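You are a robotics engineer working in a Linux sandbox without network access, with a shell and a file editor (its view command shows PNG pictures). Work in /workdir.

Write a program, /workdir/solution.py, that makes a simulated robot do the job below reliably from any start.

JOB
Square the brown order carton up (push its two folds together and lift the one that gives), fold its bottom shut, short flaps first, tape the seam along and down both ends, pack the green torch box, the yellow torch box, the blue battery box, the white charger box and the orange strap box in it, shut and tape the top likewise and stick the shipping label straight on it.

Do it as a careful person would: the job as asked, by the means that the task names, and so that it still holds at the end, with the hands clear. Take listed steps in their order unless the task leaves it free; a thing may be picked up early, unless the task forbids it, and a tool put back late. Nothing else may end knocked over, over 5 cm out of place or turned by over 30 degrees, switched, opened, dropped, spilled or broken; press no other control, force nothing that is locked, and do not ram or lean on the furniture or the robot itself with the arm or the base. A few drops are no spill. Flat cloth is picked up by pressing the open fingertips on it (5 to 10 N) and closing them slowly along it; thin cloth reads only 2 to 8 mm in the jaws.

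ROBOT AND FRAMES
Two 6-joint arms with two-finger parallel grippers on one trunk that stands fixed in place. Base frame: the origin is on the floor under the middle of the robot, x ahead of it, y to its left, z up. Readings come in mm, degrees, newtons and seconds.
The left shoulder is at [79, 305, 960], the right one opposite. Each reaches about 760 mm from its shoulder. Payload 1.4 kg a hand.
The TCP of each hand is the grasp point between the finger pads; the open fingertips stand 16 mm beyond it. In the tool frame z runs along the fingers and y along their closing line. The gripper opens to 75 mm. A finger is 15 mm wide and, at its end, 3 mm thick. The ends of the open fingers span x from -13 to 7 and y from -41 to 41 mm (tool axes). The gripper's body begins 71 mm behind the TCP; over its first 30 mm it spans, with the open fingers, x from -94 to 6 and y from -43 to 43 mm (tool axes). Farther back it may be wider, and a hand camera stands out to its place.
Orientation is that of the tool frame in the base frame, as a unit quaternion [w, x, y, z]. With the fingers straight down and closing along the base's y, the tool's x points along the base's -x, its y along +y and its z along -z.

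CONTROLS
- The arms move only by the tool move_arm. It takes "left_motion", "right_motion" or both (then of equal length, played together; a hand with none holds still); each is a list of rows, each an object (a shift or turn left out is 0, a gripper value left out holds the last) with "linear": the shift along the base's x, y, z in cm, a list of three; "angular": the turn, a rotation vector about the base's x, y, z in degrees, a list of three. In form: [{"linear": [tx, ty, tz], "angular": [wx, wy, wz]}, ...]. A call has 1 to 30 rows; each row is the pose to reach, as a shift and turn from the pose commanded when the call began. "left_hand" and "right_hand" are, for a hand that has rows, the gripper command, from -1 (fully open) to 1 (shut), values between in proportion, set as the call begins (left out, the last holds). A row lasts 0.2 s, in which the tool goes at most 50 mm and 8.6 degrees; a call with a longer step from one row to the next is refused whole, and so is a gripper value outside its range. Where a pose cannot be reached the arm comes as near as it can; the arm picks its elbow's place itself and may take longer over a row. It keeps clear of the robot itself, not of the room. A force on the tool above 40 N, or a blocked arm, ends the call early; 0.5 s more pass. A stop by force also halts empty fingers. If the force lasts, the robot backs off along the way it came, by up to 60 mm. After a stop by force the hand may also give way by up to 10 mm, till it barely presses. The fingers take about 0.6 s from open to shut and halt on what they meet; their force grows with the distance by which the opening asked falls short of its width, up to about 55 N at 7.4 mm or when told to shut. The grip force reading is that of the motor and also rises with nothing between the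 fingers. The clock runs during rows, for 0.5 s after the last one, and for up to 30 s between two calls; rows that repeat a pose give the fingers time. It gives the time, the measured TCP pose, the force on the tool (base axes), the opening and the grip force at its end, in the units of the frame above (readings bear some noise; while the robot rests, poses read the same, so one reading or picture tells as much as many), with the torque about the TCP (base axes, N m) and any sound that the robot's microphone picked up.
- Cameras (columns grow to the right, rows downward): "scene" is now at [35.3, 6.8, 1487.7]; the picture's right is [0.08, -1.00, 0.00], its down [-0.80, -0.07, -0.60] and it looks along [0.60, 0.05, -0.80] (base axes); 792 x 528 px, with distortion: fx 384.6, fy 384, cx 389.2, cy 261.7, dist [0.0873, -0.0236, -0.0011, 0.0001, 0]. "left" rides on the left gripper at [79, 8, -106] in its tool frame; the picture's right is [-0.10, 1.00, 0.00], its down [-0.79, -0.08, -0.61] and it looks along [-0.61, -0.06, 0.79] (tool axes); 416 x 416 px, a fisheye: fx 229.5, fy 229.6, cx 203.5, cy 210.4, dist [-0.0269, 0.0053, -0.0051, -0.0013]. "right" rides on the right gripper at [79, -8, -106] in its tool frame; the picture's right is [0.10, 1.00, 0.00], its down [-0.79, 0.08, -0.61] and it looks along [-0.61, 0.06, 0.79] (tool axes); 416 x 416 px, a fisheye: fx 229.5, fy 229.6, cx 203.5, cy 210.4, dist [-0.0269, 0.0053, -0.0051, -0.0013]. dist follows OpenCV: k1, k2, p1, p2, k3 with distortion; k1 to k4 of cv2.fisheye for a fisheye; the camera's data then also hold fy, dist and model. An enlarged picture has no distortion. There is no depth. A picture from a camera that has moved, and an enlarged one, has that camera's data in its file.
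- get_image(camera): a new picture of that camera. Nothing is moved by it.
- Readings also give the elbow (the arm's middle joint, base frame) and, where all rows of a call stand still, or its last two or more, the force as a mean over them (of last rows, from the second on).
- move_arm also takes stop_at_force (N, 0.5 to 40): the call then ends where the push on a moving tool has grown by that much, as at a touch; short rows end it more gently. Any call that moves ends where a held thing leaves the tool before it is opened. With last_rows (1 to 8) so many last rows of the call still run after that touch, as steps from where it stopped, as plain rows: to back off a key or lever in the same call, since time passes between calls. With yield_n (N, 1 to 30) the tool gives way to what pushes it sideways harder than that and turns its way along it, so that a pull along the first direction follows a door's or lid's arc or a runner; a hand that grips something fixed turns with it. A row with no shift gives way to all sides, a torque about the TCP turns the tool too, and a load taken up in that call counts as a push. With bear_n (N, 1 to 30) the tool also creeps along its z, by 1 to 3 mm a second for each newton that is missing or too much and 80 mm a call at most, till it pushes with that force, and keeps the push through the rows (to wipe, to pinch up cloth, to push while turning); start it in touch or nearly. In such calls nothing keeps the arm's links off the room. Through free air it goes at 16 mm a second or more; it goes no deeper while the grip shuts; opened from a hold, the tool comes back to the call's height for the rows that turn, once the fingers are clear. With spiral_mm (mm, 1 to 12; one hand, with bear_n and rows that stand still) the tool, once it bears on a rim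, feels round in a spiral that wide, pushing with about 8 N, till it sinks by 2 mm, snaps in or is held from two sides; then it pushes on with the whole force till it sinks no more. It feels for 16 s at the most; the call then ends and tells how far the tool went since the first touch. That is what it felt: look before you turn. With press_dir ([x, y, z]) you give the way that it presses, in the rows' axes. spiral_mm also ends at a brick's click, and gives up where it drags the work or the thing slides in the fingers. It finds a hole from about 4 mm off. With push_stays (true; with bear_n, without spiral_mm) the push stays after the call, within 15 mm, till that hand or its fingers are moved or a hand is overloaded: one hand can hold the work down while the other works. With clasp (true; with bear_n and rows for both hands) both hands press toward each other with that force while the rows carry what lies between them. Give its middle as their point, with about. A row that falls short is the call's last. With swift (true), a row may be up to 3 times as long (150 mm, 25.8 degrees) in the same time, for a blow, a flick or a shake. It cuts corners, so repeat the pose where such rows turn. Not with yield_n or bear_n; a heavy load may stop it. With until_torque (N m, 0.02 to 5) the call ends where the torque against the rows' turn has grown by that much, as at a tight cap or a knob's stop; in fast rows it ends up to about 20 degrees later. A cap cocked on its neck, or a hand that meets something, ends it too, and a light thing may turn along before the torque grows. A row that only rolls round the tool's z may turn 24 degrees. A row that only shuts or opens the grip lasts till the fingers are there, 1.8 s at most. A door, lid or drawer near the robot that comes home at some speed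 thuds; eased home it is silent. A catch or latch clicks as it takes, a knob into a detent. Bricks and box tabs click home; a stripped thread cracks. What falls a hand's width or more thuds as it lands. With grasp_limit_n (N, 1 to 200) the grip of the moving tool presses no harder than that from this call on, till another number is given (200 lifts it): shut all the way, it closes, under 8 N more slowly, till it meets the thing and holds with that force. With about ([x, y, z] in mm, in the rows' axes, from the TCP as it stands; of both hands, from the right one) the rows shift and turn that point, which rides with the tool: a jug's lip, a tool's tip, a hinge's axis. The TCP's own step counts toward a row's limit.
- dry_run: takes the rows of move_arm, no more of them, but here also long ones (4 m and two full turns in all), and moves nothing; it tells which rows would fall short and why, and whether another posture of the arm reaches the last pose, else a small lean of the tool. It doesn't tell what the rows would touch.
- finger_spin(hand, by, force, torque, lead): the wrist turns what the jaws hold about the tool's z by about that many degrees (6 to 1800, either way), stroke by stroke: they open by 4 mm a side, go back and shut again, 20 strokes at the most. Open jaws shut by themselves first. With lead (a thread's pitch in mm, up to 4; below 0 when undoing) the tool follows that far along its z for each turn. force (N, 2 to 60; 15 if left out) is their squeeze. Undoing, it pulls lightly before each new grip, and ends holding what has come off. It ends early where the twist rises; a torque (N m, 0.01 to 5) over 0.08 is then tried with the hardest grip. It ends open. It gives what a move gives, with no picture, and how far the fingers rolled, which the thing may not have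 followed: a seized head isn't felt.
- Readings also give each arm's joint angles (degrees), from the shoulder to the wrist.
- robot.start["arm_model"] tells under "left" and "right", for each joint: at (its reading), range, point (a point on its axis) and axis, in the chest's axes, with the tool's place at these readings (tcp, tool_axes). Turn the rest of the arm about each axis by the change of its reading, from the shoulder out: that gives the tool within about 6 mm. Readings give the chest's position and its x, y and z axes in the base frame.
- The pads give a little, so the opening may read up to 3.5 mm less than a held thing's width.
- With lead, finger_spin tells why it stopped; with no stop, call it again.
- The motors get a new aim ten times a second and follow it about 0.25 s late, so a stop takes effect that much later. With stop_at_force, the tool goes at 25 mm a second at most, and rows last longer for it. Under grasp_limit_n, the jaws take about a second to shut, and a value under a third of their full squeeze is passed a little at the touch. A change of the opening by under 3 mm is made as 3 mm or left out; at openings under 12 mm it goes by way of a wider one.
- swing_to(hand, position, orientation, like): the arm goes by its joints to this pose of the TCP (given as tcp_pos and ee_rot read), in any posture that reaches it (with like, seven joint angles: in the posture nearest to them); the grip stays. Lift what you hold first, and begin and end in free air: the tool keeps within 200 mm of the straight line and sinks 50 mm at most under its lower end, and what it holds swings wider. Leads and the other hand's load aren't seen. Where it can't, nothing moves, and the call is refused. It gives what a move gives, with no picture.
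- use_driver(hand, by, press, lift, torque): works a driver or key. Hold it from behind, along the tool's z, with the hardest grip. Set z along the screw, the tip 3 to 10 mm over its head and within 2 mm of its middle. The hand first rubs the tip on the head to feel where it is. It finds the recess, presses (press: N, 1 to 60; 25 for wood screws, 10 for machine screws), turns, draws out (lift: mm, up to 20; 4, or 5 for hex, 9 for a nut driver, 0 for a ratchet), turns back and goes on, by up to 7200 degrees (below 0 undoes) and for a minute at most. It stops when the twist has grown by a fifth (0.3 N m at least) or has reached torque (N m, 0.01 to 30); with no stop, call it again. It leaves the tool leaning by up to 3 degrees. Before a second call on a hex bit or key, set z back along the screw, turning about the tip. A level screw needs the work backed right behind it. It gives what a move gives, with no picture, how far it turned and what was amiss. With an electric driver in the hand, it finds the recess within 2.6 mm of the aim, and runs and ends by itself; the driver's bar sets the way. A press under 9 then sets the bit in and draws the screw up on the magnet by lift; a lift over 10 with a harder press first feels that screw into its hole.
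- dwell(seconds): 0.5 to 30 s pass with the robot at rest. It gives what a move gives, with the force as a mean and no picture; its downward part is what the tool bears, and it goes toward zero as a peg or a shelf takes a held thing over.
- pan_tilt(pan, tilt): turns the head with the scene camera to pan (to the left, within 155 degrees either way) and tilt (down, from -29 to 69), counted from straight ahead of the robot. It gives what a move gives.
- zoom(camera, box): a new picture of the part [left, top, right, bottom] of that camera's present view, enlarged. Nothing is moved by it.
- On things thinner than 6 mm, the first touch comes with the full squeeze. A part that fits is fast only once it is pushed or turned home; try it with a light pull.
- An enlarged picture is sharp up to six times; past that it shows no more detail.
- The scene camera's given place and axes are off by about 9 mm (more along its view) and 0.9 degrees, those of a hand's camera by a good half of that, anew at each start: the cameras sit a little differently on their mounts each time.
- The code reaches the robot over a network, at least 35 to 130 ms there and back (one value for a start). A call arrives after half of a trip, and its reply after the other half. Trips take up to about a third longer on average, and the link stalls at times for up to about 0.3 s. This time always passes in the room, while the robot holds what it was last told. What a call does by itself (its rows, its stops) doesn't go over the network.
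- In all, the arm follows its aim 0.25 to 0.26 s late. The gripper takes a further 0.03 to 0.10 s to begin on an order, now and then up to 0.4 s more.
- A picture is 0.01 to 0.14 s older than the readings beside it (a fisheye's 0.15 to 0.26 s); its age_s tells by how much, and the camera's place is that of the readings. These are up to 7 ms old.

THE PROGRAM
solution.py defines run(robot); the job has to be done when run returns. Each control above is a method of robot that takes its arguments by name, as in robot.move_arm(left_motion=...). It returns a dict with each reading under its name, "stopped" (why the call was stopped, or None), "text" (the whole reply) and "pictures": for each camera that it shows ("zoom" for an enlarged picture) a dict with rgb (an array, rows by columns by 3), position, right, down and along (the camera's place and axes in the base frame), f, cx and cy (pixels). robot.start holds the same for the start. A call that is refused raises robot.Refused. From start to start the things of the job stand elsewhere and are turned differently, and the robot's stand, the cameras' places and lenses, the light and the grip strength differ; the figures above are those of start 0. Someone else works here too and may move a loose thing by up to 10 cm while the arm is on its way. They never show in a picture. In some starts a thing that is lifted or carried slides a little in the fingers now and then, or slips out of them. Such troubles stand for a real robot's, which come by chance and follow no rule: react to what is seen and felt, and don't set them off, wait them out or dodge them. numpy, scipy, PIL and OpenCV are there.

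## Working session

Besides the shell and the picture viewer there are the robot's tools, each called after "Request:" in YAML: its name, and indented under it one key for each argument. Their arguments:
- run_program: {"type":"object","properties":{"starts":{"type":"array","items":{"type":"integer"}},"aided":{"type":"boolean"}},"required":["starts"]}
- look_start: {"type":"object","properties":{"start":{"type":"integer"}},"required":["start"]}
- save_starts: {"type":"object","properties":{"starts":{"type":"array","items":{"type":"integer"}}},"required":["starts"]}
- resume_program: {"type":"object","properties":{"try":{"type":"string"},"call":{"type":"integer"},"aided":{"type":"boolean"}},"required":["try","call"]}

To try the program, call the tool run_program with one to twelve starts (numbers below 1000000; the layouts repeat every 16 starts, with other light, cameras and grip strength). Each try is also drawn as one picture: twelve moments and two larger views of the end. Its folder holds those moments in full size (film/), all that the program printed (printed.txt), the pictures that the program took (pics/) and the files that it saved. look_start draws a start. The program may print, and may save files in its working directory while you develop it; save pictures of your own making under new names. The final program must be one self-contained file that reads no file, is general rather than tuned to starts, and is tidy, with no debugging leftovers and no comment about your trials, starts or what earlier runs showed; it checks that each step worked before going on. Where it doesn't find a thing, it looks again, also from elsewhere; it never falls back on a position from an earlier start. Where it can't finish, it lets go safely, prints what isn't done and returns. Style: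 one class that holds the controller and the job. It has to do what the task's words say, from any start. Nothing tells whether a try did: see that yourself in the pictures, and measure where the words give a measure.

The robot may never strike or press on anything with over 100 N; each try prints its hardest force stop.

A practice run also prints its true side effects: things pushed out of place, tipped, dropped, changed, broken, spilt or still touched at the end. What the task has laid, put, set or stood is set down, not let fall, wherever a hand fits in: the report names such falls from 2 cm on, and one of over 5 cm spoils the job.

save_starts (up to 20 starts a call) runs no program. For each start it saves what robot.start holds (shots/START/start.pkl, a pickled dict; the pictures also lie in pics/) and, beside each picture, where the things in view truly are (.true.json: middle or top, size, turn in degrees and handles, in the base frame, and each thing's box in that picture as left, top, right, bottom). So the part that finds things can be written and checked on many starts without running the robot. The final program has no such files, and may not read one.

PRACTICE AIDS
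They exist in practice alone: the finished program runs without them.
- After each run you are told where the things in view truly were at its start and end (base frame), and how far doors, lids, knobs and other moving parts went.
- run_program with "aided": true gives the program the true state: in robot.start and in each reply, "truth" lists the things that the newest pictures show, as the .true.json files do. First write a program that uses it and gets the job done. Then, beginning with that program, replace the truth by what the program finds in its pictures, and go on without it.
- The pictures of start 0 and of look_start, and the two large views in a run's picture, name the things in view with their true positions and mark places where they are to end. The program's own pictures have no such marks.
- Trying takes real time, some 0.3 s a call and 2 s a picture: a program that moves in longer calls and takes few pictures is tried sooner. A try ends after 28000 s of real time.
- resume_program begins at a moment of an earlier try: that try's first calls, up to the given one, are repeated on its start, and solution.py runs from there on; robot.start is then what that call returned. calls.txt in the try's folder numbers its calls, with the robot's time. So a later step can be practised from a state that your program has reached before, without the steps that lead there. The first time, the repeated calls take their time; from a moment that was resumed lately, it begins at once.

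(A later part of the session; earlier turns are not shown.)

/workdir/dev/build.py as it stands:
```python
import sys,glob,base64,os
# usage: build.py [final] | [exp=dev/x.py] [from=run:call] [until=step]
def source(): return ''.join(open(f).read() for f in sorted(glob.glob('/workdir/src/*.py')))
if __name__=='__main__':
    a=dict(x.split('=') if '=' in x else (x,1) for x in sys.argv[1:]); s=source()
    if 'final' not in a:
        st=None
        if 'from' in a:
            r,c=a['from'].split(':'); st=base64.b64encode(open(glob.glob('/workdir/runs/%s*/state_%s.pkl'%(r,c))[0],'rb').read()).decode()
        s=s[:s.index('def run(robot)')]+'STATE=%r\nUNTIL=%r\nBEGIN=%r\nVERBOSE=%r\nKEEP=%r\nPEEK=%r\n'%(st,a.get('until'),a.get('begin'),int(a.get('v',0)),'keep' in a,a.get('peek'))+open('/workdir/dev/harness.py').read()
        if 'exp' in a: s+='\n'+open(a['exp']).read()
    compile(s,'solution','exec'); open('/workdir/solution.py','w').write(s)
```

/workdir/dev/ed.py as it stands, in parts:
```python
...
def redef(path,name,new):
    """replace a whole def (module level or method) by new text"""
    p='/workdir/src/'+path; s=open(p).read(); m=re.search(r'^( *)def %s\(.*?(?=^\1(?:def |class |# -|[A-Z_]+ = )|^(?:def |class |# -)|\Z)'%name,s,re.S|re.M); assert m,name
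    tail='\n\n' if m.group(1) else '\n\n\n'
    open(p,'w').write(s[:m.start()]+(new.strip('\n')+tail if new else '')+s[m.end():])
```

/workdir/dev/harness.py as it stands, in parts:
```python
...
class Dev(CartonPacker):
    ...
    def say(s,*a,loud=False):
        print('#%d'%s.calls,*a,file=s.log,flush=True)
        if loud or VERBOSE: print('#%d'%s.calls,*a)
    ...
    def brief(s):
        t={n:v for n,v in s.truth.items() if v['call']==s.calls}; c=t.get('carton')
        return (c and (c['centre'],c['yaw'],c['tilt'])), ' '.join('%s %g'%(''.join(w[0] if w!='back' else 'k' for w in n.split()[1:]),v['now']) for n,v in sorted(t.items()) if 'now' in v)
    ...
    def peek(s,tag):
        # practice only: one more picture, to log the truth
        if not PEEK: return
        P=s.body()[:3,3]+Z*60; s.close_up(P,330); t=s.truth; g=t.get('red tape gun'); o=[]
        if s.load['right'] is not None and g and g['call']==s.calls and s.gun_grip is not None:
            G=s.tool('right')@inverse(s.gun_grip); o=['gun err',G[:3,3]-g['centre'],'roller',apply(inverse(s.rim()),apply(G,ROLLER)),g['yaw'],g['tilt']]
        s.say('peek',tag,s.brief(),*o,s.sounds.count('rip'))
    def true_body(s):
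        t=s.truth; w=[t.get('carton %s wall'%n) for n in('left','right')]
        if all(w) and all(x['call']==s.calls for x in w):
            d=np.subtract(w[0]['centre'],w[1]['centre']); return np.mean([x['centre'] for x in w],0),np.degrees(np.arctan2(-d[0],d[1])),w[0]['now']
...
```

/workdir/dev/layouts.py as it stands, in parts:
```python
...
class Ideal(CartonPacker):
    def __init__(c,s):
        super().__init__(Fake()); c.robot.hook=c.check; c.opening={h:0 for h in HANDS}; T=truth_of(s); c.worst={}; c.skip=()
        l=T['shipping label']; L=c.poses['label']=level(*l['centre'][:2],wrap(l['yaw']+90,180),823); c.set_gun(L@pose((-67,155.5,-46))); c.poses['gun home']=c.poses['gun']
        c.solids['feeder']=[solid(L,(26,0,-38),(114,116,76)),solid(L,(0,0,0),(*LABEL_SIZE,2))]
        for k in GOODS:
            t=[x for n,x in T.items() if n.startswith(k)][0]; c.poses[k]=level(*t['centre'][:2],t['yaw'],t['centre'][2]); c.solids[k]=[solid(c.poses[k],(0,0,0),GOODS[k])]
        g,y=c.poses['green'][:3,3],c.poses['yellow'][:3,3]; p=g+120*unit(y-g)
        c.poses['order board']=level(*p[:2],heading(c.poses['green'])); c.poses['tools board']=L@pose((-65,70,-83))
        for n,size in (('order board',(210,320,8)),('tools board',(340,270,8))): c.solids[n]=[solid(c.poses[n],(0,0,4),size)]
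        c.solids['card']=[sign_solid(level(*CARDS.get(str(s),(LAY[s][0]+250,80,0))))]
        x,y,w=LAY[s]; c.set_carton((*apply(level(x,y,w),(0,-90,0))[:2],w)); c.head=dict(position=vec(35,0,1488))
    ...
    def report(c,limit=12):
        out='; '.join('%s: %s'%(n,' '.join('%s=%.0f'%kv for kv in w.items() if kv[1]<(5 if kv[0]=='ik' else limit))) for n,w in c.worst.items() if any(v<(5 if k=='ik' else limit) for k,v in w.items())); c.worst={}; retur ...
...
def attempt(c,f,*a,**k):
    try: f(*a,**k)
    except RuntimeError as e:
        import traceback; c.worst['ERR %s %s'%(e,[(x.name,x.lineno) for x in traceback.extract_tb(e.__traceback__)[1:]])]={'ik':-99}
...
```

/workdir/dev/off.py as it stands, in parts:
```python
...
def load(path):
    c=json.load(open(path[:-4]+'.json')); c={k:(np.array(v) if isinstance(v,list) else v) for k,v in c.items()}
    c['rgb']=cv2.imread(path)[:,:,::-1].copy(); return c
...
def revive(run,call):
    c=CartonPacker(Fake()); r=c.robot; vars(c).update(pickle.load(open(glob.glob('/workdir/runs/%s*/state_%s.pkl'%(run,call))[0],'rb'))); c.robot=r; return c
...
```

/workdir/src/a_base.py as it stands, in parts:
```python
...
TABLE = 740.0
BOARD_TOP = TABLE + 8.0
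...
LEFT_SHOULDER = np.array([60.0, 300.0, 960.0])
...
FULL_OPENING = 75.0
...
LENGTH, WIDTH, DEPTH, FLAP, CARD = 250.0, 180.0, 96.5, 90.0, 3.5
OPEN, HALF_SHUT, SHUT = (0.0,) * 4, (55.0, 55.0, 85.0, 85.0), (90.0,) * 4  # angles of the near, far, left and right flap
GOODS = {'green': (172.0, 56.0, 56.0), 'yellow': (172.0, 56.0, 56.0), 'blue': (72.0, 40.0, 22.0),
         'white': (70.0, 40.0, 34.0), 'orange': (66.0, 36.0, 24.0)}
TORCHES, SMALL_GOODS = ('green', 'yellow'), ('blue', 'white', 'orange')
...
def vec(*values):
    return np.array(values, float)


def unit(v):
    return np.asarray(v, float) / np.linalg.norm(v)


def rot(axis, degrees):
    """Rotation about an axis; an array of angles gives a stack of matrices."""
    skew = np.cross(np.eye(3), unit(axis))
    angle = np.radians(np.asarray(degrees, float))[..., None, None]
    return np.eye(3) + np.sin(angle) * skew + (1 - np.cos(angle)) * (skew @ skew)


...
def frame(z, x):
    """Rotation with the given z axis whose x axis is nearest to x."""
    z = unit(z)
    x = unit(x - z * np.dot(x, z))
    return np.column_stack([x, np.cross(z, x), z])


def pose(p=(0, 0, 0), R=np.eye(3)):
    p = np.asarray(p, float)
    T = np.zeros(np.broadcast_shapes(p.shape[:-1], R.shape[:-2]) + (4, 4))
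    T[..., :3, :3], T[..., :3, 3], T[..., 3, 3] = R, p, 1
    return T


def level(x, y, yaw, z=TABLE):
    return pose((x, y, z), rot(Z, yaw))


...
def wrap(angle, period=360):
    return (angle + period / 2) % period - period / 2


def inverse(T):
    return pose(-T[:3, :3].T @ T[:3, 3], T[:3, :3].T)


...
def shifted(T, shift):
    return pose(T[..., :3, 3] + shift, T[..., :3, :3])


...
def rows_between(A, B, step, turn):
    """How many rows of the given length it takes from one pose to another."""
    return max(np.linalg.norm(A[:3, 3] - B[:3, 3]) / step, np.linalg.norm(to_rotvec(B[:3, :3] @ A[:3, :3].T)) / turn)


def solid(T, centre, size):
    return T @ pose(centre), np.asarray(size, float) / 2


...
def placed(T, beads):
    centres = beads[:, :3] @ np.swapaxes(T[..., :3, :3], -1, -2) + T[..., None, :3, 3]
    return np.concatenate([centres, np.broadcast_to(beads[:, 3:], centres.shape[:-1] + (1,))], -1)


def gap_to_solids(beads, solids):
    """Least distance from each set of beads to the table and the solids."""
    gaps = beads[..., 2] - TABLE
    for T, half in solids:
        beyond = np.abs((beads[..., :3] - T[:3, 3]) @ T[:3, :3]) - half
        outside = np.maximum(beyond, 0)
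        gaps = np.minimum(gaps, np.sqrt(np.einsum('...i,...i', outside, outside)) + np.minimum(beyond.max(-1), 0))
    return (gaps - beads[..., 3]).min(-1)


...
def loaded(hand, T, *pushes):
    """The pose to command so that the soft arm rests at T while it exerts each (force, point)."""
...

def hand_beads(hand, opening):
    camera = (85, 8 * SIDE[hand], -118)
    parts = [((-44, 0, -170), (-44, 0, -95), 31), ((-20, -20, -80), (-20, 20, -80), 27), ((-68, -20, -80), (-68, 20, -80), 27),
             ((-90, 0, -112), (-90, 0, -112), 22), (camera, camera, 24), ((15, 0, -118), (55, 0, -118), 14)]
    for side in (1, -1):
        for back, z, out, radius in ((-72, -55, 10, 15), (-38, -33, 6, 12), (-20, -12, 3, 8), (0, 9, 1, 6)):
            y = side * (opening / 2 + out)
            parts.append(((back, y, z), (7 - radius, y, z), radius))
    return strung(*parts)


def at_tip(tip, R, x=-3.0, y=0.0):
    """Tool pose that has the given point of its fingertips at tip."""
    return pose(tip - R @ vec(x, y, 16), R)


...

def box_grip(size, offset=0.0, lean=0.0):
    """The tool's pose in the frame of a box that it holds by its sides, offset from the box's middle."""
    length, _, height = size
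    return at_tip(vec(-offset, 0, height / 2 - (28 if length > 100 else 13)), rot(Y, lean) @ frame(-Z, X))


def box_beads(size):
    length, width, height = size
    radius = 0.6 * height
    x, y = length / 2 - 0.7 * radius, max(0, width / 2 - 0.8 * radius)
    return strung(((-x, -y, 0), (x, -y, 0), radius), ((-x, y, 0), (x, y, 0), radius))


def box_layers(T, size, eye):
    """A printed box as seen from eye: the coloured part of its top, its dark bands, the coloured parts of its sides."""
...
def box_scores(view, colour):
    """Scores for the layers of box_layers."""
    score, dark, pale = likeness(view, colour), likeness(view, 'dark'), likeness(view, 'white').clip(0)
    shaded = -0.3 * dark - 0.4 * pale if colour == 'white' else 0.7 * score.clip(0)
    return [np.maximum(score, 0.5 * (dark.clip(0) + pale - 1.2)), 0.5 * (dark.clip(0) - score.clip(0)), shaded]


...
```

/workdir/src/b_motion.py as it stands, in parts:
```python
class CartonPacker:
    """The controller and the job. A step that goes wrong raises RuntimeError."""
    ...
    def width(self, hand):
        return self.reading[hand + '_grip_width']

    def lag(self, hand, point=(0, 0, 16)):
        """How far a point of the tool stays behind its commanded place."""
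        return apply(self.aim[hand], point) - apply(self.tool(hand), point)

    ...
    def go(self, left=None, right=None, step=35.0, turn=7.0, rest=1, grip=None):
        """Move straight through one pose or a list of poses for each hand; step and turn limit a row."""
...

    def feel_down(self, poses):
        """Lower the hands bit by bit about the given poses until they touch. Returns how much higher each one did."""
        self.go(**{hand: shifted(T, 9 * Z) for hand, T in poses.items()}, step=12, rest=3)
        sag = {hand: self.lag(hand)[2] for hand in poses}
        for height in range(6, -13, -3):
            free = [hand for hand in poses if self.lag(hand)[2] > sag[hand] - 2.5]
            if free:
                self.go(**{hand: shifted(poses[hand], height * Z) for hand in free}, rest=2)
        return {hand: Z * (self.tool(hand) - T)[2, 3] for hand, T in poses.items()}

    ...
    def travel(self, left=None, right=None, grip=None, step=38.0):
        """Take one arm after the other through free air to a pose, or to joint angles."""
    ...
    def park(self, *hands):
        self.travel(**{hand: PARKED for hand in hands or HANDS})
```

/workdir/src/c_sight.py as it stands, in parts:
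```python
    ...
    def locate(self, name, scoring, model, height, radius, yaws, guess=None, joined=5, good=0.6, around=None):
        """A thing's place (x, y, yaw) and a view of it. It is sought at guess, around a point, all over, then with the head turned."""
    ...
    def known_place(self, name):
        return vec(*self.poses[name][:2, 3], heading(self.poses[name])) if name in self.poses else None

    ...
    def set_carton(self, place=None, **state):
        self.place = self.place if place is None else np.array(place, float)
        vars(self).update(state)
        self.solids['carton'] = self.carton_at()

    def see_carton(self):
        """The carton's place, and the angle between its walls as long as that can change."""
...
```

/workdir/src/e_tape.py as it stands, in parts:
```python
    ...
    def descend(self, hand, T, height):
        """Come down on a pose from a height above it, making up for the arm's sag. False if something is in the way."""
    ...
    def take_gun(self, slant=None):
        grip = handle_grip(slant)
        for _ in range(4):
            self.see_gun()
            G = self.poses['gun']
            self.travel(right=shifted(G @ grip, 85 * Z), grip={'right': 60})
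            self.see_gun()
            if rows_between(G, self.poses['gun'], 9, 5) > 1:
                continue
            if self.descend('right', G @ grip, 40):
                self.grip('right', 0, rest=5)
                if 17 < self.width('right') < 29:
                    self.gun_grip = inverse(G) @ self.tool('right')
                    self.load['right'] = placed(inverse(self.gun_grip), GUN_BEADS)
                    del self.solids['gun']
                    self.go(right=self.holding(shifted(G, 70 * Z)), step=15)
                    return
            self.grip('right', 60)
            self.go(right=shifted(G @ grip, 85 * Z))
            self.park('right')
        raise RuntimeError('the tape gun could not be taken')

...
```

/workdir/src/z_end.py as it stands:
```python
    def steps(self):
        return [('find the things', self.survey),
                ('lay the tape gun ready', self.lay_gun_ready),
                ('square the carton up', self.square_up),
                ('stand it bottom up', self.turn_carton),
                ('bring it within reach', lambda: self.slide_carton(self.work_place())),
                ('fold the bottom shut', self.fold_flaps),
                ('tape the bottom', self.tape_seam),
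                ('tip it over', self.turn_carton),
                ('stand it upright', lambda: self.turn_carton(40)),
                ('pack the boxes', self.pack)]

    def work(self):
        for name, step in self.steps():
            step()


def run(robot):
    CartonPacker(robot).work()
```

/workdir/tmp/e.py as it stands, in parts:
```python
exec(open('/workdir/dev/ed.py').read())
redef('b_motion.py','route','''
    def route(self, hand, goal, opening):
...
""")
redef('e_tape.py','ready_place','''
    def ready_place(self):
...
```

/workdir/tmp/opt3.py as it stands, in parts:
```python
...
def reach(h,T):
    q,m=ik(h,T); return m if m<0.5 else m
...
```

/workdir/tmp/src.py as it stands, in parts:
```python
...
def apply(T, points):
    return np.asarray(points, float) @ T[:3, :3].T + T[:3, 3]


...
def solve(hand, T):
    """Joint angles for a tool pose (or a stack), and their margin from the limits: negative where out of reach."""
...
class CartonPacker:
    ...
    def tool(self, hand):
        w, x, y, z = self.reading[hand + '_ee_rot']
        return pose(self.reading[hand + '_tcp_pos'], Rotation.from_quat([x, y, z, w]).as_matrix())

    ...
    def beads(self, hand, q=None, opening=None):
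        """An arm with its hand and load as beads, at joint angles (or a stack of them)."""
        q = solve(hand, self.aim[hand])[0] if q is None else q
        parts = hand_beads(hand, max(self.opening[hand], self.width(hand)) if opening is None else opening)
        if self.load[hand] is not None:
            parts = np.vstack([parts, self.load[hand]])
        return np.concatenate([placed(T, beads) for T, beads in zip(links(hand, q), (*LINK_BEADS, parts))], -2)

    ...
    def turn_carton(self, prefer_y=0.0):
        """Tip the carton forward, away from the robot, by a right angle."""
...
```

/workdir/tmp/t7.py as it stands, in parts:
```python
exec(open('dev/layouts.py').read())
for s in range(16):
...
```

```bash
cd /workdir; cat > tmp/v1.py <<'E'
exec(open('dev/off.py').read())
for n in (50,51):
    c=revive('079_start4',n); T=c.tool('left'); print(n,T[:3,3],T[:3,2]*100,apply(T,(0,0,16)),c.reading['left_ft_force'],solve('left',T)[0],solve('left',c.aim['left'])[0])
for run,n in (('079_start4',38),('079_start7',60),('079_start7',81),('079_start7',82)):
    c=revive(run,n); T=c.tool('left'); print(n,T[:3,3],T[:3,2]*100,apply(T,(0,0,16)),c.reading['left_ft_force'],solve('left',T)[0],solve('left',c.aim['left'])[0])
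E
python3 tmp/v1.py; sed -n 49,53p runs/079_start4/calls.txt; python3 - <<'E'
import cv2,glob,numpy as np
f=sorted(glob.glob('/workdir/runs/079_start4/film/*.png')); print(f)
E
```

```text
50 [768.2 447.4 819.2] [ 80.8  16.2 -56.7] [781.1 450.  810.1] [-1.2, 0.3, 5.1] [ -7.6  79.8  35.7   9.1  93.1 -87.5] [ -7.6  83.1  36.8  15.3  92.4 -86.7]
51 [685.  434.3 826.3] [ 82.3  17.9 -54. ] [698.2 437.2 817.7] [-0.6, 0.0, 0.5] [ -7.1  55.8  85.3 -18.3  94.4 -87.8] [ -7.1  55.8  85.3 -18.3  94.4 -87.8]
38 [612.9 399.6 817.5] [ 56.8  10.1 -81.7] [622.  401.2 804.4] [3.8, 1.5, 6.0] [ -4.8  45.8  89.1  10.1  93.  -85.8] [ -4.7  48.3  91.8  18.5  92.  -84.4]
60 [619.7 373.5 773.1] [ 53.1   6.9 -84.4] [628.2 374.6 759.6] [2.3, 1.6, 5.2] [ -2.2  52.8  85.6   9.2  92.8 -85.8] [ -2.   54.9  87.7  16.2  91.9 -84.5]
81 [759.8 437.5 769.3] [ 78.5  14.8 -60.1] [772.4 439.9 759.7] [-0.4, 0.0, 5.0] [ -6.9  83.4  38.    5.7  93.1 -87.3] [ -6.9  85.9  38.6  10.7  92.4 -86.7]
82 [646.  419.9 746.9] [ 73.1  14.8 -66.6] [657.7 422.3 736.2] [2.6, 0.1, 4.7] [ -6.3  60.1  90.6 -18.8  93.8 -86.1] [ -6.1  61.4  92.2 -14.3  93.7 -85.7]
49 60.5 s move_arm
50 63.5 s move_arm
51 67.6 s move_arm
52 72.7 s move_arm
53 72.8 s get_image
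['/workdir/runs/079_start4/film/00_0s.png', '/workdir/runs/079_start4/film/01_9s.png', '/workdir/runs/079_start4/film/02_13s.png', '/workdir/runs/079_start4/film/03_16s.png', '/workdir/runs/079_start4/film/04_25s.png', '/workdir/runs/079_start4/film/05_29s.png', '/workdir/runs/079_start4/film/06_31s.png', '/workdir/runs/079_start4/film/07_46s.png', '/workdir/runs/079_start4/film/08_53s.png', '/workdir/runs/079_start4/film/09_68s.png', '/workdir/runs/079_start4/film/10_73s.png', '/workdir/runs/079_start4/film/11_77s.png']
```

```bash
cd /workdir; python3 - <<'E'
import sys; sys.path.insert(0,'dev'); from ed import *
redef('e_tape.py','descend','')
sub('b_motion.py',"    def feel_down(",'''    def descend(self, hand, T, above, beyond=0.0):
        """Come down on a pose from `above` it, making up for the arm's sag. Returns how much higher the tool came to rest."""
        self.go(**{hand: shifted(T, above)}, step=20, rest=2)
        sag = self.lag(hand).clip(-15, 15)
        for shift in (above / 2, -beyond * unit(above)):
            self.go(**{hand: shifted(T, sag + shift)}, step=12, rest=2)
            if (self.lag(hand) - sag)[2] < -9:
                break
        return (self.tool(hand) - T)[2, 3]

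    def feel_down(''')
sub('e_tape.py',"if self.descend('right', G @ grip, 40):","if self.descend('right', G @ grip, 40 * Z) < 9:")
redef('a_base.py','box_grip','''
def box_grip(size, offset=0.0, lean=0.0, tilt=0.0):
    """The tool's pose in the frame of a box that it holds by its sides, offset from the box's middle."""
    length, _, height = size
    top = pose((-offset, 0, height / 2), rot(X, tilt))
    return top @ at_tip(-Z * (28 if length > 100 else 13), rot(Y, lean) @ frame(-Z, X))
''')
sub('a_base.py',"def hand_beads(",'''def within_reach(hand, T, axis):
    """The pose, turned about an axis through the TCP by as little as brings it within reach."""
    poses = pose(T[:3, 3], rot(axis, np.arange(0, 40, 2)) @ T[:3, :3])
    return poses[np.minimum(solve(hand, poses)[1], 6).argmax()]


def hand_beads(''')
redef('c_sight.py','see_box','''
    def resting(self, colour, x, y, yaw):
        """The pose of a box at a place on its board, or beside it."""
        off = gap_to_solids(vec(x, y, BOARD_TOP, 0)[None] + (0, 0, 99, 0), [(shifted(T, 99 * Z), half) for T, half in self.solids.get('order board', [])])
        ground = np.interp(off, (0, 25), (BOARD_TOP, TABLE)) if 'order board' in self.solids else BOARD_TOP
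        return level(x, y, yaw, ground + GOODS[colour][2] / 2)

    def see_box(self, colour):
        size = np.array(GOODS[colour])
        others = [self.poses[name][:3, 3] for name in GOODS if name in self.solids]
        place, _ = self.locate(colour + ' box', lambda view: box_scores(view, colour),
                               lambda *place: box_layers(self.resting(colour, *place), size, self.head['position']),
                               BOARD_TOP + size[2] / 2, size[0] / 2 + 50, range(0, 360, 20), self.known_place(colour),
                               good=0.45, around=others[-1] if others else None)
        self.set_box(colour, self.resting(colour, *place))

    def set_box(self, colour, B):
        self.poses[colour], self.solids[colour] = B, [solid(B, (0, 0, 0), GOODS[colour])]
''')
redef('c_sight.py','resting','''
    def resting(self, colour, x, y, yaw):
        """The pose of a box at a place on its board, or beside it."""
        outside = max((max(np.abs(apply(inverse(T), (x, y, 0))[:2]) - half[:2]) for T, half in self.solids.get('order board', [])), default=-99)
        return level(x, y, yaw, np.interp(outside, (-10, 20), (BOARD_TOP, TABLE)) + GOODS[colour][2] / 2)
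''')
sub('z_end.py',"self.turn_carton(40)","self.turn_carton(70)")
E
cat > src/f_pack.py <<'E'
    # ------------------------------------------------------------ packing

    def plan_grip(self, colour, B, offset, obstacles):
        """The most upright way to take a box at B: the tool's pose, its lean along the box and its opening. None if there is none."""
        size = GOODS[colour]
        opening = min(FULL_OPENING, size[1] + 26)
        tilts = np.linspace(-1, 1, 9) * (20 if colour in TORCHES else 12)
        options = sorted(itertools.product((0, 180), (0, -7, 7, -14, 14), tilts), key=lambda option: abs(option[1]) + abs(option[2]))
        grips = np.array([B @ pose(R=rot(Z, flip)) @ box_grip(size, offset, lean, tilt) for flip, lean, tilt in options])
        rooms = [self.room('left', poses, obstacles, opening) + 6 for poses in (grips, grips @ pose(-55 * Z))]
        margins = [solve('left', poses)[1] for poses in (shifted(grips, -15 * Z), shifted(grips, 25 * Z) @ pose(-45 * Z))]
        for wanted in (4, 1):
            for T, (_, lean, _), room in zip(grips, options, np.min(rooms + margins, 0)):
                if room > wanted:
                    return T, lean, opening
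        return None

    def shift_to_reach(self, colour, offset):
        B = self.poses[colour]
        inward = unit((LEFT_SHOULDER - B[:3, 3]) * (1, 1, 0))
        distances = (distance for distance in range(0, 150, 10) if self.plan_grip(colour, shifted(B, distance * inward), offset, []))
        return (next(distances, 150) + 15) * inward

    def make_way(self, colour, shift):
        """Draw nearer the boxes that lie in the way of a box's shift."""
        B, distance = self.poses[colour], np.linalg.norm(shift)
        shares = np.linspace(0, 1, int(distance / 4) + 2)
        swept = placed(shifted(B, shares[:, None] * shift + 10 * Z), box_beads(GOODS[colour]))
        for other in GOODS:
            if other in self.solids and (self.poses[other] - B)[:3, 3] @ shift > 25 * distance:
                tight = gap_to_solids(swept, self.solids[other]) < (-4 if colour in TORCHES and other not in TORCHES else 24)
                if tight[:-2].any():
                    self.draw_nearer(other, (1.1 - shares[tight.argmax()]) * shift)

    def draw_nearer(self, colour, shift):
        """Hook the shut fingers behind a box and slide it toward the robot. A box out of their reach is drawn a little by its top."""
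        self.make_way(colour, shift)
        self.see_box(colour)
        B, size, outward = self.poses[colour], np.array(GOODS[colour]), -unit(shift)
        edge = np.min(size[:2] / 2 / (np.abs(outward @ B[:3, :2]) + 1e-6))
        obstacles, options = self.obstacles(colour, 'order board'), []
        for beyond, slant, side in itertools.product((9, 5, 0, -5), range(20, 72, 4), (1, -1)):
            tip = B[:3, 3] + (edge + beyond) * outward + (size[2] / 2 - max(0, beyond) / 2) * Z
            T = at_tip(tip, frame(outward * np.tan(np.radians(slant)) - Z, side * np.cross(Z, outward)))
            room = self.room('left', np.array([T, shifted(T, 30 * Z), shifted(T, shift / 3)]), obstacles, 0).min()
            options.append((min(room, 6) + beyond - 0.1 * slant - 99 * (room < -3), beyond, T, tip))
        merit, beyond, T, tip = max(options, key=lambda option: option[0])
        if merit < -50:
            raise RuntimeError(f'the {colour} box is out of reach')
        if beyond < 5:
            shift = -outward * min(np.linalg.norm(shift), size[1] * 0.6)
        self.travel(left=shifted(T, 30 * Z), grip={'left': 0})
        self.go(left=[T, loaded('left', T, (-3.5 * Z, tip))], step=10, rest=2)
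        self.go(left=[loaded('left', shifted(T, share * shift), (-3.5 * Z - 2.5 * outward, tip + share * shift)) for share in (0, 1)], step=10)
        self.go(left=[shifted(T, shift + 5 * outward + height * Z) for height in (0, 50)], step=20)
        self.set_box(colour, shifted(B, shift))
        self.park('left')
        self.see_box(colour)

    def close_on(self, colour, T):
        """Bring the open jaws down round a box and shut them. The height of a small box's grip is felt from what it lies on."""
        size, up = GOODS[colour], -T[:3, 2]
        if colour in TORCHES:
            if self.descend('left', T, 45 * up) > 16:
                return False
        else:
            rise = size[2] - 13 - self.opening['left'] / 2 * abs(T[2, 1])
            higher = self.descend('left', shifted(T, -rise * up), (rise + 35) * up, beyond=12)
            self.go(left=shifted(T, (higher + 2) * up), step=8, rest=2)
        self.grip('left', 0, rest=5)
        return self.width('left') > min(size) - 6

    def take_box(self, colour, offset):
        """Returns the tool's lean along the box."""
        size, misses = GOODS[colour], 0
        for _ in range(10):
            self.see_box(colour)
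            B = self.poses[colour]
            plan = self.plan_grip(colour, B, offset, self.obstacles(colour, 'order board', *(SMALL_GOODS if colour in TORCHES else ())))
            if plan is None:
                self.draw_nearer(colour, self.shift_to_reach(colour, offset))
                continue
            T, lean, opening = plan
            T = shifted(T, (0, 9, -9)[misses % 3] * B[:3, 1])
            self.travel(left=T @ pose(-55 * Z), grip={'left': opening})
            self.see_box(colour)
            if rows_between(B, self.poses[colour], 9, 8) > 1:
                continue
            if self.close_on(colour, T):
                self.load['left'] = placed(inverse(box_grip(size, offset, lean)), box_beads(size))
                del self.solids[colour]
                self.go(left=[shifted(T, 15 * Z), shifted(T, 25 * Z) @ pose(-45 * Z)], step=15)
                return lean
            misses += 1
            self.grip('left', opening)
            self.go(left=T @ pose(-55 * Z))
            self.park('left')
        raise RuntimeError(f'the {colour} box could not be taken')

    def floor(self):
        """Frame in the middle of the upright carton's floor, with x along the carton and y toward the robot."""
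        return level(*self.place, TABLE + 2 * CARD + 0.5) @ pose(R=rot(Z, 90))

    def entry(self, T):
        """The way down between the flaps, in the middle of the carton, toward the tool's pose T."""
        floor = self.floor()
        middle = shifted(T, -0.7 * floor[:3, 1] * (floor[:3, 1] @ (T - floor)[:3, 3]) - T[2, 3] * Z)
        return [within_reach('left', shifted(middle, height * Z), -floor[:3, 0]) for height in (1000, 960, 920, 885)]

    def set_in(self, T):
        """Set the left hand's box down in the carton with the tool at about T, and let go."""
        way, across = self.entry(T), self.floor()[:3, 1]
        self.travel(left=way[0], step=30)
        self.go(left=way[1:], step=20, rest=0)
        for shift in (0, 9, -9, 18, -18):
            if self.descend('left', shifted(T, shift * across), 72 * Z, beyond=12) < 24:
                self.go(left=shifted(self.aim['left'], -0.7 * self.lag('left')[2] * Z), step=8)
                self.load['left'] = None
                return self.grip('left', min(FULL_OPENING, self.width('left') + 11))
        raise RuntimeError('something is in the way in the carton')

    def spread(self, side):
        """Put the shut fingers down beside the torch box just set in, and open them to push the torch boxes to the walls.

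        Returns the frame of the lane that this leaves."""
        floor = self.floor()
        across = floor[:3, 1]
        middle = floor @ at_tip(32 * Z, frame(-Z, X))
        self.go(left=shifted(self.aim['left'], 55 * Z), step=15, rest=0)
        self.grip('left', 0, rest=2)
        for shift in (-8 * side, 0, -16 * side, 8 * side):
            if self.descend('left', shifted(middle, shift * across), 45 * Z) < 12:
                self.go(left=shifted(self.aim['left'], -shift * across), step=5)
                for opening in (18, 36, 55):
                    self.grip('left', opening, rest=2)
                lane = shifted(floor, across * (across @ (self.tool('left') - floor)[:3, 3]))
                self.grip('left', 40, rest=2)
                return lane
        raise RuntimeError('the torch boxes lie askew')

    def pack_box(self, colour):
        """The torch boxes go along the walls, blue and white in the lane between them, and orange on top of blue."""
        size = GOODS[colour]
        side = 1 if colour in ('yellow', 'white') else -1
        lean = self.take_box(colour, 0 if colour in TORCHES else 18 * side)
        self.see_carton()
        if colour in TORCHES:
            T = self.floor() @ pose((-1.3 * lean, 35 * side, size[2] / 2)) @ box_grip(size, 0, lean)
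        else:
            under = GOODS['blue'][2] if colour == 'orange' else 0
            T = self.floor() @ self.middle_lane @ pose((39 * side, 0, under + size[2] / 2)) @ box_grip(size, 18 * side)
        self.set_in(T)
        self.packed.append(colour)
        lane = self.spread(side) if colour in TORCHES else None
        self.go(left=[shifted(self.aim['left'], 55 * Z)] + self.entry(self.aim['left'])[::-1], step=25)
        self.park('left')
        self.see_carton()
        if lane is not None:
            self.middle_lane = inverse(self.floor()) @ lane

    def pack(self):
        for colour in GOODS:
            if colour not in self.packed:
                self.pack_box(colour)

E
cat > tmp/t6.py <<'E'
exec(open('dev/layouts.py').read())
_d=CartonPacker.draw_nearer
def dn(c,k,s):
    a=c.poses[k][:3,3].copy(); c.make_way(k,s); c.skip=(k,); m=c.make_way; c.make_way=lambda *a:0; _d(c,k,s); del c.make_way; c.skip=(); c.info.append('draw %s %.0f/%.0f'%(k[0],np.linalg.norm(c.poses[k][:3,3]-a),np.linalg.norm(s)))
CartonPacker.draw_nearer=dn
_t=CartonPacker.take_box
def tb(c,k,o):
    c.fakew={}; g=c.grip
    def grip(h,op,rest=4):
        c.skip=(k,'order board'); g(h,op,rest); c.fakew={'left':GOODS[k][1]} if op==0 else {}
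    c.grip=grip; l=_t(c,k,o); del c.grip; c.skip=(); c.fakew={}; T=c.aim['left']
    c.info.append('%s %d/%d'%(k[0],l,np.degrees(np.arcsin(abs(T[2,1]))))); return l
CartonPacker.take_box=tb
def one(s):
    t=time.time(); c=Ideal(s); c.lying=False; c.shear=90.; c.lower=SHUT; r,l=c.lane(); c.set_carton((400,np.clip(70,r+150,l-150),0)); c.info=[]
    attempt(c,c.pack); c.worst={k:{a:b for a,b in w.items() if a=='ik' or not k.startswith(('desc','close_on'))} for k,w in c.worst.items()}
    return ' '.join(map(str,(s,c.place[1].round(),','.join(c.info),'%.0fs'%(time.time()-t),c.report(0))))
from multiprocessing import Pool
for o in Pool(2).imap(one,[int(a) for a in sys.argv[1:]] or range(16)): print(o,flush=True)
E
python3 tmp/t6.py 2>&1 | cut -c1-360
```

```text
0 70.0 draw o 13/13,draw w 12/12,draw y 38/38,draw g 35/35,g 0/20,y 0/0,b 0/0,w 0/0,o 0/0 8s draw_nearer:1384: order board=-1; take_box:1422: blue=-4; travel:1443: ik=4
1 70.0 g 0/0,y 0/5,draw b 55/55,b 0/12,draw w 55/55,w 0/12,draw o 125/125,o 0/9 7s descend:631: ik=5; close_on:1400: ik=5; take_box:1422: ik=4; travel:1443: ik=4; travel:1382: ik=5; draw_nearer:1383: order board=-10; draw_nearer:1384: order board=-12; draw_nearer:1385: order board=-9; close_on:1399: ik=5
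2 70.0 g 0/0,y 0/0,b 0/3,w 0/6,draw o 35/35,o 0/12 5s draw_nearer:1383: order board=-7; draw_nearer:1384: order board=-10; draw_nearer:1385: order board=-5
3 70.0 g 0/14,y -7/0,b 0/0,w 0/0,o 0/0 6s 
4 70.0 draw o 114/114,draw b 104/104,draw o 130/130,draw b 118/118,draw o 118/118,draw w 108/108,draw y 127/127,draw g 115/115,g 0/20,y 0/0,b 0/0,w 0/0,o 0/0 11s travel:1382: ik=5; draw_nearer:1383: ik=4 order board=-2; draw_nearer:1384: ik=-3 yellow=-38 order board=-10; draw_nearer:1385: ik=-3 yellow=-29
5 70.0 g 0/10,y 0/0,b 0/0,w 0/0,o 0/0 5s 
6 70.0 g 0/0,y 0/0,b 0/0,w 0/0,o 0/0 6s 
7 70.0 g 0/0,y 0/14,draw b 95/95,b 0/12,draw w 95/95,w 0/12,draw o 165/165,o 0/12 7s draw_nearer:1383: order board=-29; draw_nearer:1384: order board=-31; draw_nearer:1385: order board=-13
8 70.0 g -7/20,y -7/0,b 0/0,w 0/0,o 0/0 5s 
9 70.0 g 7/0,y 0/0,b 0/0,w 0/0,o 0/0 5s 
10 70.0 g 0/0,y 7/5,b 0/12,draw w 55/55,w 14/9,draw o 45/45,o 14/12 6s descend:631: ik=2; close_on:1400: ik=5; take_box:1422: ik=4; close_on:1399: ik=3; draw_nearer:1383: order board=-10; draw_nearer:1384: order board=-10; draw_nearer:1385: order board=-7
11 70.0 draw y 39/39,draw g 35/35,g 14/14,y 14/0,b 0/0,draw o 82/82,draw w 75/75,w 14/0,o 0/0 7s travel:1382: ik=4; draw_nearer:1383: order board=-0; draw_nearer:1384: order board=-10 yellow=-3
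12 70.0 g 0/0,y 0/0,b 0/0,w 0/0,o 0/0 4s 
13 70.0 g -14/20,y 7/14,b 7/3,w 0/0,o 0/0 5s travel:1415: ik=4; descend:628: ik=4; descend:631: ik=4; close_on:1400: ik=4; take_box:1422: ik=4
14 70.0 g 0/5,y 0/0,b 0/0,w 0/0,o 0/0 5s 
15 70.0 g 0/10,y 0/0,b 0/0,w 0/0,o 0/0 5s 
```

```bash
cd /workdir; python3 - <<'E'
import sys; sys.path.insert(0,'dev'); from ed import *
redef('f_pack.py','make_way','''
    def make_way(self, colour, shift):
        """Draw nearer the boxes that a box's shift would leave no room for a finger beside."""
        B, distance = self.poses[colour], np.linalg.norm(shift)
        shares = np.linspace(0, 1, int(distance / 4) + 2)
        swept = placed(shifted(B, shares[:, None] * shift + 30 * Z), box_beads(GOODS[colour]))
        for other in TORCHES if colour in TORCHES else SMALL_GOODS:
            if other in self.solids and (self.poses[other] - B)[:3, 3] @ shift > 25 * distance:
                tight = gap_to_solids(swept, [(shifted(T, 30 * Z), half) for T, half in self.solids[other]]) < 22
                if tight[:-2].any():
                    self.draw_nearer(other, (1.1 - shares[tight.argmax()]) * shift)
''')
sub('f_pack.py',"(next(distances, 150) + 15) * inward","(next(distances, 150) + (15 if colour in TORCHES else 35)) * inward")
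sub('f_pack.py',"swept = placed(shifted(B, shares[:, None] * shift + 30 * Z), box_beads(GOODS[colour]))","swept = placed(shifted(B, shares[:, None] * shift), box_beads(GOODS[colour]))")
sub('f_pack.py',"gap_to_solids(swept, [(shifted(T, 30 * Z), half) for T, half in self.solids[other]]) < 22","gap_to_solids(swept, self.solids[other], floor=0) < 22")
sub('a_base.py',"def gap_to_solids(beads, solids):","def gap_to_solids(beads, solids, floor=TABLE):")
sub('a_base.py',"gaps = beads[..., 2] - TABLE","gaps = beads[..., 2] - floor")
s=open('dev/harness.py').read()
s=s.replace("    def true_body(s):","""    def box_truth(s):
        b=s.true_body(); o=[]
        for k in GOODS:
            t=[v for n,v in s.truth.items() if n.startswith(k) and 'size' in v]
            if t and t[0]['call']==s.calls:
                p=np.array(t[0]['centre'])
                if s.load['left'] is not None and np.linalg.norm(p-s.tool('left')[:3,3])<70: o.append('%s HELD %s'%(k[0],apply(inverse(s.tool('left')),p)))
                if b and np.abs(p-b[0])[:2].max()<125: o.append('%s %s y%d t%d'%(k[0],p-b[0]*(1,1,0),wrap(t[0]['yaw']-b[1]-90,180),t[0]['tilt']))
        return ' '.join(o)
    def true_body(s):""")
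s=s.replace("s.say('peek',tag,s.brief(),*o,s.sounds.count('rip'))","s.say('peek',tag,s.brief(),*o,s.sounds.count('rip'),s.box_truth())")
open('dev/harness.py','w').write(s)
E
python3 tmp/t6.py 0 4 11 2>&1 | cut -c1-300; python3 dev/build.py from=077_start9:162 peek=set_in,spread keep
```

```text
0 70.0 draw y 31/31,draw g 35/35,g 0/20,y 0/0,b 0/0,w 0/0,o 0/0 7s take_box:1422: white=-3; travel:1443: ik=4
4 70.0 draw y 119/119,draw g 115/115,g 0/20,y 0/0,b 0/6,w 0/9,o 0/0 7s travel:1382: ik=5; draw_nearer:1383: ik=4; draw_nearer:1384: ik=5 blue=-10 white=-20 order board=-10 yellow=-39; draw_nearer:1385: white=-5 yellow=-29; take_box:1422: blue=-8 white=-16 orange=-10
11 70.0 draw y 23/23,draw g 35/35,g 14/14,y 14/0,b 0/0,draw o 61/61,draw w 95/95,w 14/0,o 0/0 7s travel:1382: ik=4; draw_nearer:1383: order board=-0; draw_nearer:1384: order board=-10 yellow=-4
```

Request:
resume_program:
  try: "077_start9"
  call: 162
  aided: true

```text
start 9: the program ran to its end; ended at 527 s after 114 calls; force stops 0; side effects: od green broken; picture: runs/080_start9/film.png
truly, at the start (base frame, mm): brown order carton middle [399.0, 126.0, 742.0], turned -87.0 degrees; green torch box middle [551.0, 375.0, 776.0], turned -128.0 degrees; brown order carton inside top [357.0, 124.0, 833.0], turned -87.0 degrees; yellow torch box middle [480.0, 431.0, 776.0], turned -128.0 degrees; blue battery box middle [450.0, 521.0, 759.0], turned -128.0 degrees; white charger box middle [385.0, 440.0, 765.0], turned -128.0 degrees; orange strap box middle [363.0, 524.0, 760.0], turned -128.0 degrees; shipping label middle [488.0, -412.0, 823.0], turned -83.0 degrees; brown order carton back bottom flap middle [314.0, -58.0, 752.0], turned to 0.0 degrees (shut 90.0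, open 0.0); brown order carton front bottom flap middle [305.0, 122.0, 742.0], turned to 0.0 degrees (shut 90.0, open 0.0); brown order carton back wall middle [407.0, -54.0, 752.0], turned to 178.0 degrees (shut 90.0, open 0.0); brown order carton left bottom flap middle [308.0, 157.0, 749.0], turned to 0.0 degrees (shut 90.0, open 0.0); order board middle [457.0, 449.0, 744.0], turned -128.0 degrees; brown order carton left wall middle [397.0, 161.0, 749.0], turned to 2.0 degrees (shut 90.0, open 0.0); brown order carton back top flap middle [501.0, -49.0, 752.0], turned to 0.0 degrees (shut 90.0, open 0.0); brown order carton left top flap middle [487.0, 165.0, 749.0], turned to 0.0 degrees (shut 90.0, open 0.0)
truly, at the end (base frame, mm): brown order carton middle [470.0, 38.0, 790.0], turned -88.0 degrees; green torch box middle [576.0, 367.0, 776.0], turned -111.0 degrees; yellow torch box middle [480.0, 431.0, 776.0], turned -128.0 degrees; blue battery box middle [450.0, 521.0, 759.0], turned -128.0 degrees; white charger box middle [385.0, 440.0, 765.0], turned -128.0 degrees; orange strap box middle [363.0, 524.0, 760.0], turned -128.0 degrees; shipping label middle [488.0, -412.0, 823.0], turned -83.0 degrees; brown order carton right wall middle [383.0, -92.0, 790.0], turned to 89.6 degrees (shut 90.0, open 0.0); brown order carton right top flap middle [383.0, -92.0, 880.0], turned to -0.0 degrees (shut 90.0, open 0.0); brown order carton right bottom flap middle [381.0, -47.0, 746.0], turned to 89.8 degrees (shut 90.0, open 0.0); packing tools board middle [416.0, -350.0, 744.0], turned -83.0 degrees; brown order carton front bottom flap middle [425.0, 37.0, 742.0], turned to 90.1 degrees (shut 90.0, open 0.0); brown order carton back wall middle [287.0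, 31.0, 790.0], turned to 90.4 degrees (shut 90.0, open 0.0); brown order carton back top flap middle [291.0, 31.0, 884.0], turned to 4.8 degrees (shut 90.0, open 0.0); brown order carton front top flap middle [470.0, 38.0, 884.0], turned to 0.8 degrees (shut 90.0, open 0.0); label feeder middle [514.0, -409.0, 785.0], turned -83.0 degrees
truly, parts that move: brown order carton back bottom flap turns from 90 (shut) to 0 (open) degrees: 0 at the start, 0 to 90 on the way, 89.9 at the end; brown order carton front bottom flap turns from 90 (shut) to 0 (open) degrees: 0 at the start, 0 to 90.2 on the way, 90.1 at the end; brown order carton back wall turns from 90 (shut) to 0 (open) degrees: 178 at the start, 90.4 to 178 on the way, 90.4 at the end; brown order carton left bottom flap turns from 90 (shut) to 0 (open) degrees: 0 at the start, 0 to 90 on the way, 89.8 at the end; brown order carton left wall turns from 90 (shut) to 0 (open) degrees: 2 at the start, 2 to 89.6 on the way, 89.6 at the end; brown order carton back top flap turns from 90 (shut) to 0 (open) degrees: 0 at the start, 0 to 4.8 on the way, 4.8 at the end; brown order carton left top flap turns from 90 (shut) to 0 (open) degrees: 0 at the start, 0 to 0 on the way, 0 at the end; brown order carton front top flap turns from 90 (shut) to 0 (open) degrees: 2.6 at the start, 0.8 to 2.6 on the way, 0.8 at the end
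#276 FAILED RuntimeError('the green box could not be taken') take_box:1428<pack_box:1475<pack:1494<go:1587<work:1510<main:1597
#276 END step 9 t=527 cpu=11
```

```bash
cd /workdir; grep -vE "zoom|get_image" runs/080_start9/log.txt | sed -n '1,200p' | grep -E "STEP|see_|!|take_box|close_on|descend|grip" | cut -c1-190 | head -60
```

```text
#162 STEP 7 tip it over t=311
#165 see_carton [445.4  -4.6   0.6] 90.0 ('err', array([ 7.4,  0.4, -0.8]), 0.1, 89.6)
#170 see_carton [397.7  -1.5   1.6] 90.0 ('err', array([ 3.2, -0.5,  0.5]), 0.0, 89.6)
#170 STEP 8 stand it upright t=335
#173 see_carton [397.7  -1.4   1.7] 90.0 ('err', array([ 3.2, -0.4,  0.5]), 0.1, 89.6)
#178 see_carton [381.6  34.6   2.2] 90.0 ('err', array([3.1, 0.1, 0. ]), 0.2, 89.6)
#178 STEP 9 pack the boxes t=357
#179 see_box green [551.5 374.7 776. ] err [ 0.5 -0.3  0. ] -0.4
#180 travel:718<take_box:1415 l p [544.1 364.8 847.9] lag [ 0.2  0.8 -1.8] F [-2.1 -0.3 -0.1] w 74.9 q [-9 59 45 70 95 42]
#181 see_box green [552.4 375.4 776. ] err [1.4 0.4 0. ] -0.7
#182 descend:628<close_on:1394 l p [546.  365.4 838.4] lag [-1.1  1.2 -2.2] F [-0.5  0.  -0.3] w 74.9 q [-10  60  47  68  95  42]
#183 descend:631<close_on:1394 l p [546.7 368.7 814.6] lag [-1.2  1.2 -3. ] F [ 0.  -0.8  0.3] w 74.9 q [-10  61  50  64  94  42]
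#184 descend:631<close_on:1394 l p [548.7 370.4 793. ] lag [-1.5  1.6 -3.7] F [-0.4 -0.4 -0.2] w 74.9 q [-10  62  52  60  95  41]
#185 ! grip:624<close_on:1400 ['heard: crack']
#185 grip:624<close_on:1400 l p [548.8 371.1 792.6] lag [-1.6  0.9 -3.3] F [ 0.2 -0.6  2.3] w 49.4 q [-10  63  51  60  95  41]
#186 grip:624<take_box:1425 l p [548.6 371.2 792.6] lag [-1.3  0.8 -3.3] F [-1.3 -0.5  0.1] w 74.9 q [-10  63  51  61  95  41]
#187 take_box:1426<pack_box:1475 l p [543.  366.5 843.3] lag [ 1.4 -0.9  2.8] F [ 0.8  0.7 -0.3] w 74.9 q [-10  59  46  70  95  42]
#189 see_box green [554.7 372.7 776. ] err [ 1.7 -1.3  0. ] 0.3
#190 travel:718<take_box:1415 l p [555.7 356.8 848.3] lag [-0.8  1.3 -2.2] F [5.  1.3 1.4] w 74.9 q [-8 63 37 74 95 45]
#191 see_box green [555.8 373.4 776. ] err [ 2.8 -0.6  0. ] -0.4
#192 descend:628<close_on:1394 l p [557.  358.  839.7] lag [-1.5  1.  -3.5] F [-0.4  0.1  0.5] w 74.9 q [-9 63 39 72 95 45]
#193 descend:631<close_on:1394 l p [557.7 359.6 821. ] lag [ -2.1   2.6 -10.7] F [ 0.8 -0.3  3.3] w 74.9 q [-9 63 43 67 95 44]
#194 descend:631<close_on:1394 l p [557.5 360.  819.5] lag [ -0.2   4.4 -31.5] F [ 2.4 -1.3 11.2] w 74.9 q [-9 63 44 67 95 44]
#195 grip:624<take_box:1425 l p [557.6 360.  819.5] lag [ -0.3   4.4 -31.5] F [ 0.8 -0.1 10. ] w 74.9 q [-9 63 44 67 95 44]
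#196 take_box:1426<pack_box:1475 l p [555.1 356.8 843.8] lag [-0.1  1.3  2.3] F [ 3.5  0.4 -1.1] w 74.9 q [-8 64 37 74 95 44]
#198 see_box green [554.9 373.  776. ] err [ 1.9 -1.   0. ] 0.3
#199 travel:718<take_box:1415 l p [540.2 368.6 848.6] lag [ 0.5  0.6 -2.5] F [-0.8  0.3 -0.4] w 74.9 q [-10  57  48  69  94  43]
#200 see_box green [555.9 373.4 776. ] err [ 2.9 -0.6  0. ] -0.7
#201 descend:628<close_on:1394 l p [542.9 369.6 839.7] lag [-1.6  0.5 -3.5] F [0.5 0.  0.5] w 74.9 q [-10  58  49  67  94  43]
#202 descend:631<close_on:1394 l p [543.5 370.9 813.5] lag [-2.1  2.  -3.2] F [ 0.4 -0.4  1. ] w 74.9 q [-10  59  53  62  94  43]
#203 descend:631<close_on:1394 l p [544.2 373.5 790.5] lag [-1.1  1.6 -2.5] F [-1.1 -0.2  0.4] w 74.9 q [-11  61  54  59  94  42]
#204 grip:624<close_on:1400 l p [544.8 374.5 791.5] lag [-1.7  0.5 -3.5] F [ 0.5 -0.5  1.9] w 47.8 q [-11  61  54  59  95  42]
#205 grip:624<take_box:1425 l p [544.7 374.4 790.4] lag [-1.6  0.7 -2.4] F [-0.9 -0.4 -0.3] w 74.9 q [-11  62  54  59  95  42]
#206 take_box:1426<pack_box:1475 l p [539.2 370.  843.6] lag [ 1.7 -0.8  2.5] F [-0.5  0.  -0.5] w 74.9 q [-10  58  48  69  95  43]
#208 see_box green [551.3 375.8 776. ] err [ 2.3 -1.2  0. ] 0.6
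#209 travel:718<take_box:1415 l p [545.9 375.  848.8] lag [ 0.5  0.4 -2. ] F [-2.3 -0.7  0.5] w 74.9 q [-13  63  38  75  87  42]
#210 see_box green [551.5 376.7 776. ] err [ 2.5 -0.3  0. ] -0.3
#211 descend:628<close_on:1394 l p [546.8 374.9 839. ] lag [ 0.3  0.  -2.1] F [0.2 0.2 0.2] w 74.9 q [-13  64  40  73  86  42]
#212 descend:631<close_on:1394 l p [549.4 374.7 814.5] lag [-0.3 -0.9 -2.2] F [-0.1 -0.3  0.1] w 74.9 q [-13  65  42  69  86  42]
#213 descend:631<close_on:1394 l p [551.6 374.6 792.9] lag [-0.9 -1.9 -3. ] F [0.6 1.5 0.4] w 74.9 q [-13  67  44  65  87  42]
#214 grip:624<close_on:1400 l p [551.6 374.2 792.2] lag [-0.9 -1.5 -2.3] F [-1.6 -0.2  0.7] w 47.5 q [-13  67  44  65  87  43]
#215 grip:624<take_box:1425 l p [551.5 373.6 792. ] lag [-0.8 -0.8 -2.1] F [-1.1 -0.2  0.7] w 74.9 q [-13  67  44  65  86  43]
#216 take_box:1426<pack_box:1475 l p [546.6 374.3 843.3] lag [-0.   1.2  3.5] F [-2.1 -0.4 -0.4] w 74.9 q [-13  65  37  76  86  43]
#218 see_box green [555.8 372.5 776. ] err [ 2.8 -1.5  0. ] 0.5
#219 travel:718<take_box:1415 l p [556.9 356.2 847.6] lag [ 0.4  1.8 -1.5] F [-0.1 -0.6  0. ] w 74.9 q [-9 64 37 75 95 50]
#220 see_box green [556.7 373.6 776. ] err [ 3.7 -0.4  0. ] -0.5
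#221 descend:628<close_on:1394 l p [559.2 356.9 839.6] lag [-1.3  2.1 -3.4] F [-2.6 -1.4  0.2] w 74.9 q [-9 64 38 73 95 50]
#222 descend:631<close_on:1394 l p [559.3 360.  821. ] lag [ -1.3   3.4 -10.6] F [ 2.9 -0.1  4.9] w 74.9 q [-9 64 42 69 95 49]
#223 descend:631<close_on:1394 l p [559.1 360.2 819.4] lag [  0.3   5.6 -31.3] F [ 3.7 -0.5 11.8] w 74.9 q [-9 64 43 68 95 49]
#224 grip:624<take_box:1425 l p [559.2 360.3 819.4] lag [  0.2   5.5 -31.3] F [ 3.8 -1.2 11.5] w 74.9 q [-9 64 43 68 95 49]
#225 take_box:1426<pack_box:1475 l p [554.9 357.  840.1] lag [2.7 1.  6. ] F [ 2.3  0.3 -0.5] w 74.9 q [-9 64 37 75 95 50]
#227 see_box green [556.2 373.  776. ] err [ 3.2 -1.   0. ] 0.4
#228 travel:718<take_box:1415 l p [541.7 366.5 847.5] lag [ 0.7  1.4 -1.4] F [-1.3 -0.6  0. ] w 74.9 q [-10  57  49  69  95  48]
#229 see_box green [556.4 373.1 776. ] err [ 3.4 -0.9  0. ] -0.4
#230 descend:628<close_on:1394 l p [543.8 367.2 839. ] lag [-0.9  1.7 -2.8] F [-1.1 -1.1  0.5] w 74.9 q [-10  58  50  67  95  48]
#231 descend:631<close_on:1394 l p [544.8 370.1 813.7] lag [-1.3  2.9 -2.7] F [-0.1  0.5  0.9] w 74.9 q [-10  59  53  63  95  48]
#232 descend:631<close_on:1394 l p [545.7 373.4 791.7] lag [-0.7  1.9 -3. ] F [-0.1 -0.7  0.4] w 74.9 q [-11  61  54  59  95  47]
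#233 grip:624<close_on:1400 l p [546.4 374.4 792.8] lag [-1.4  0.8 -4.1] F [-0.2 -0.3  1.3] w 46.8 q [-11  62  53  60  95  47]
#234 grip:624<take_box:1425 l p [545.8 374.3 791.5] lag [-0.8  1.  -2.8] F [-0.7  1.3  0.3] w 74.9 q [-11  62  54  60  95  47]
#235 take_box:1426<pack_box:1475 l p [542.3 368.3 841.6] lag [ 0.3 -0.4  4.5] F [ 0.4 -0.2 -0.4] w 74.9 q [-10  59  47  70  95  48]
```

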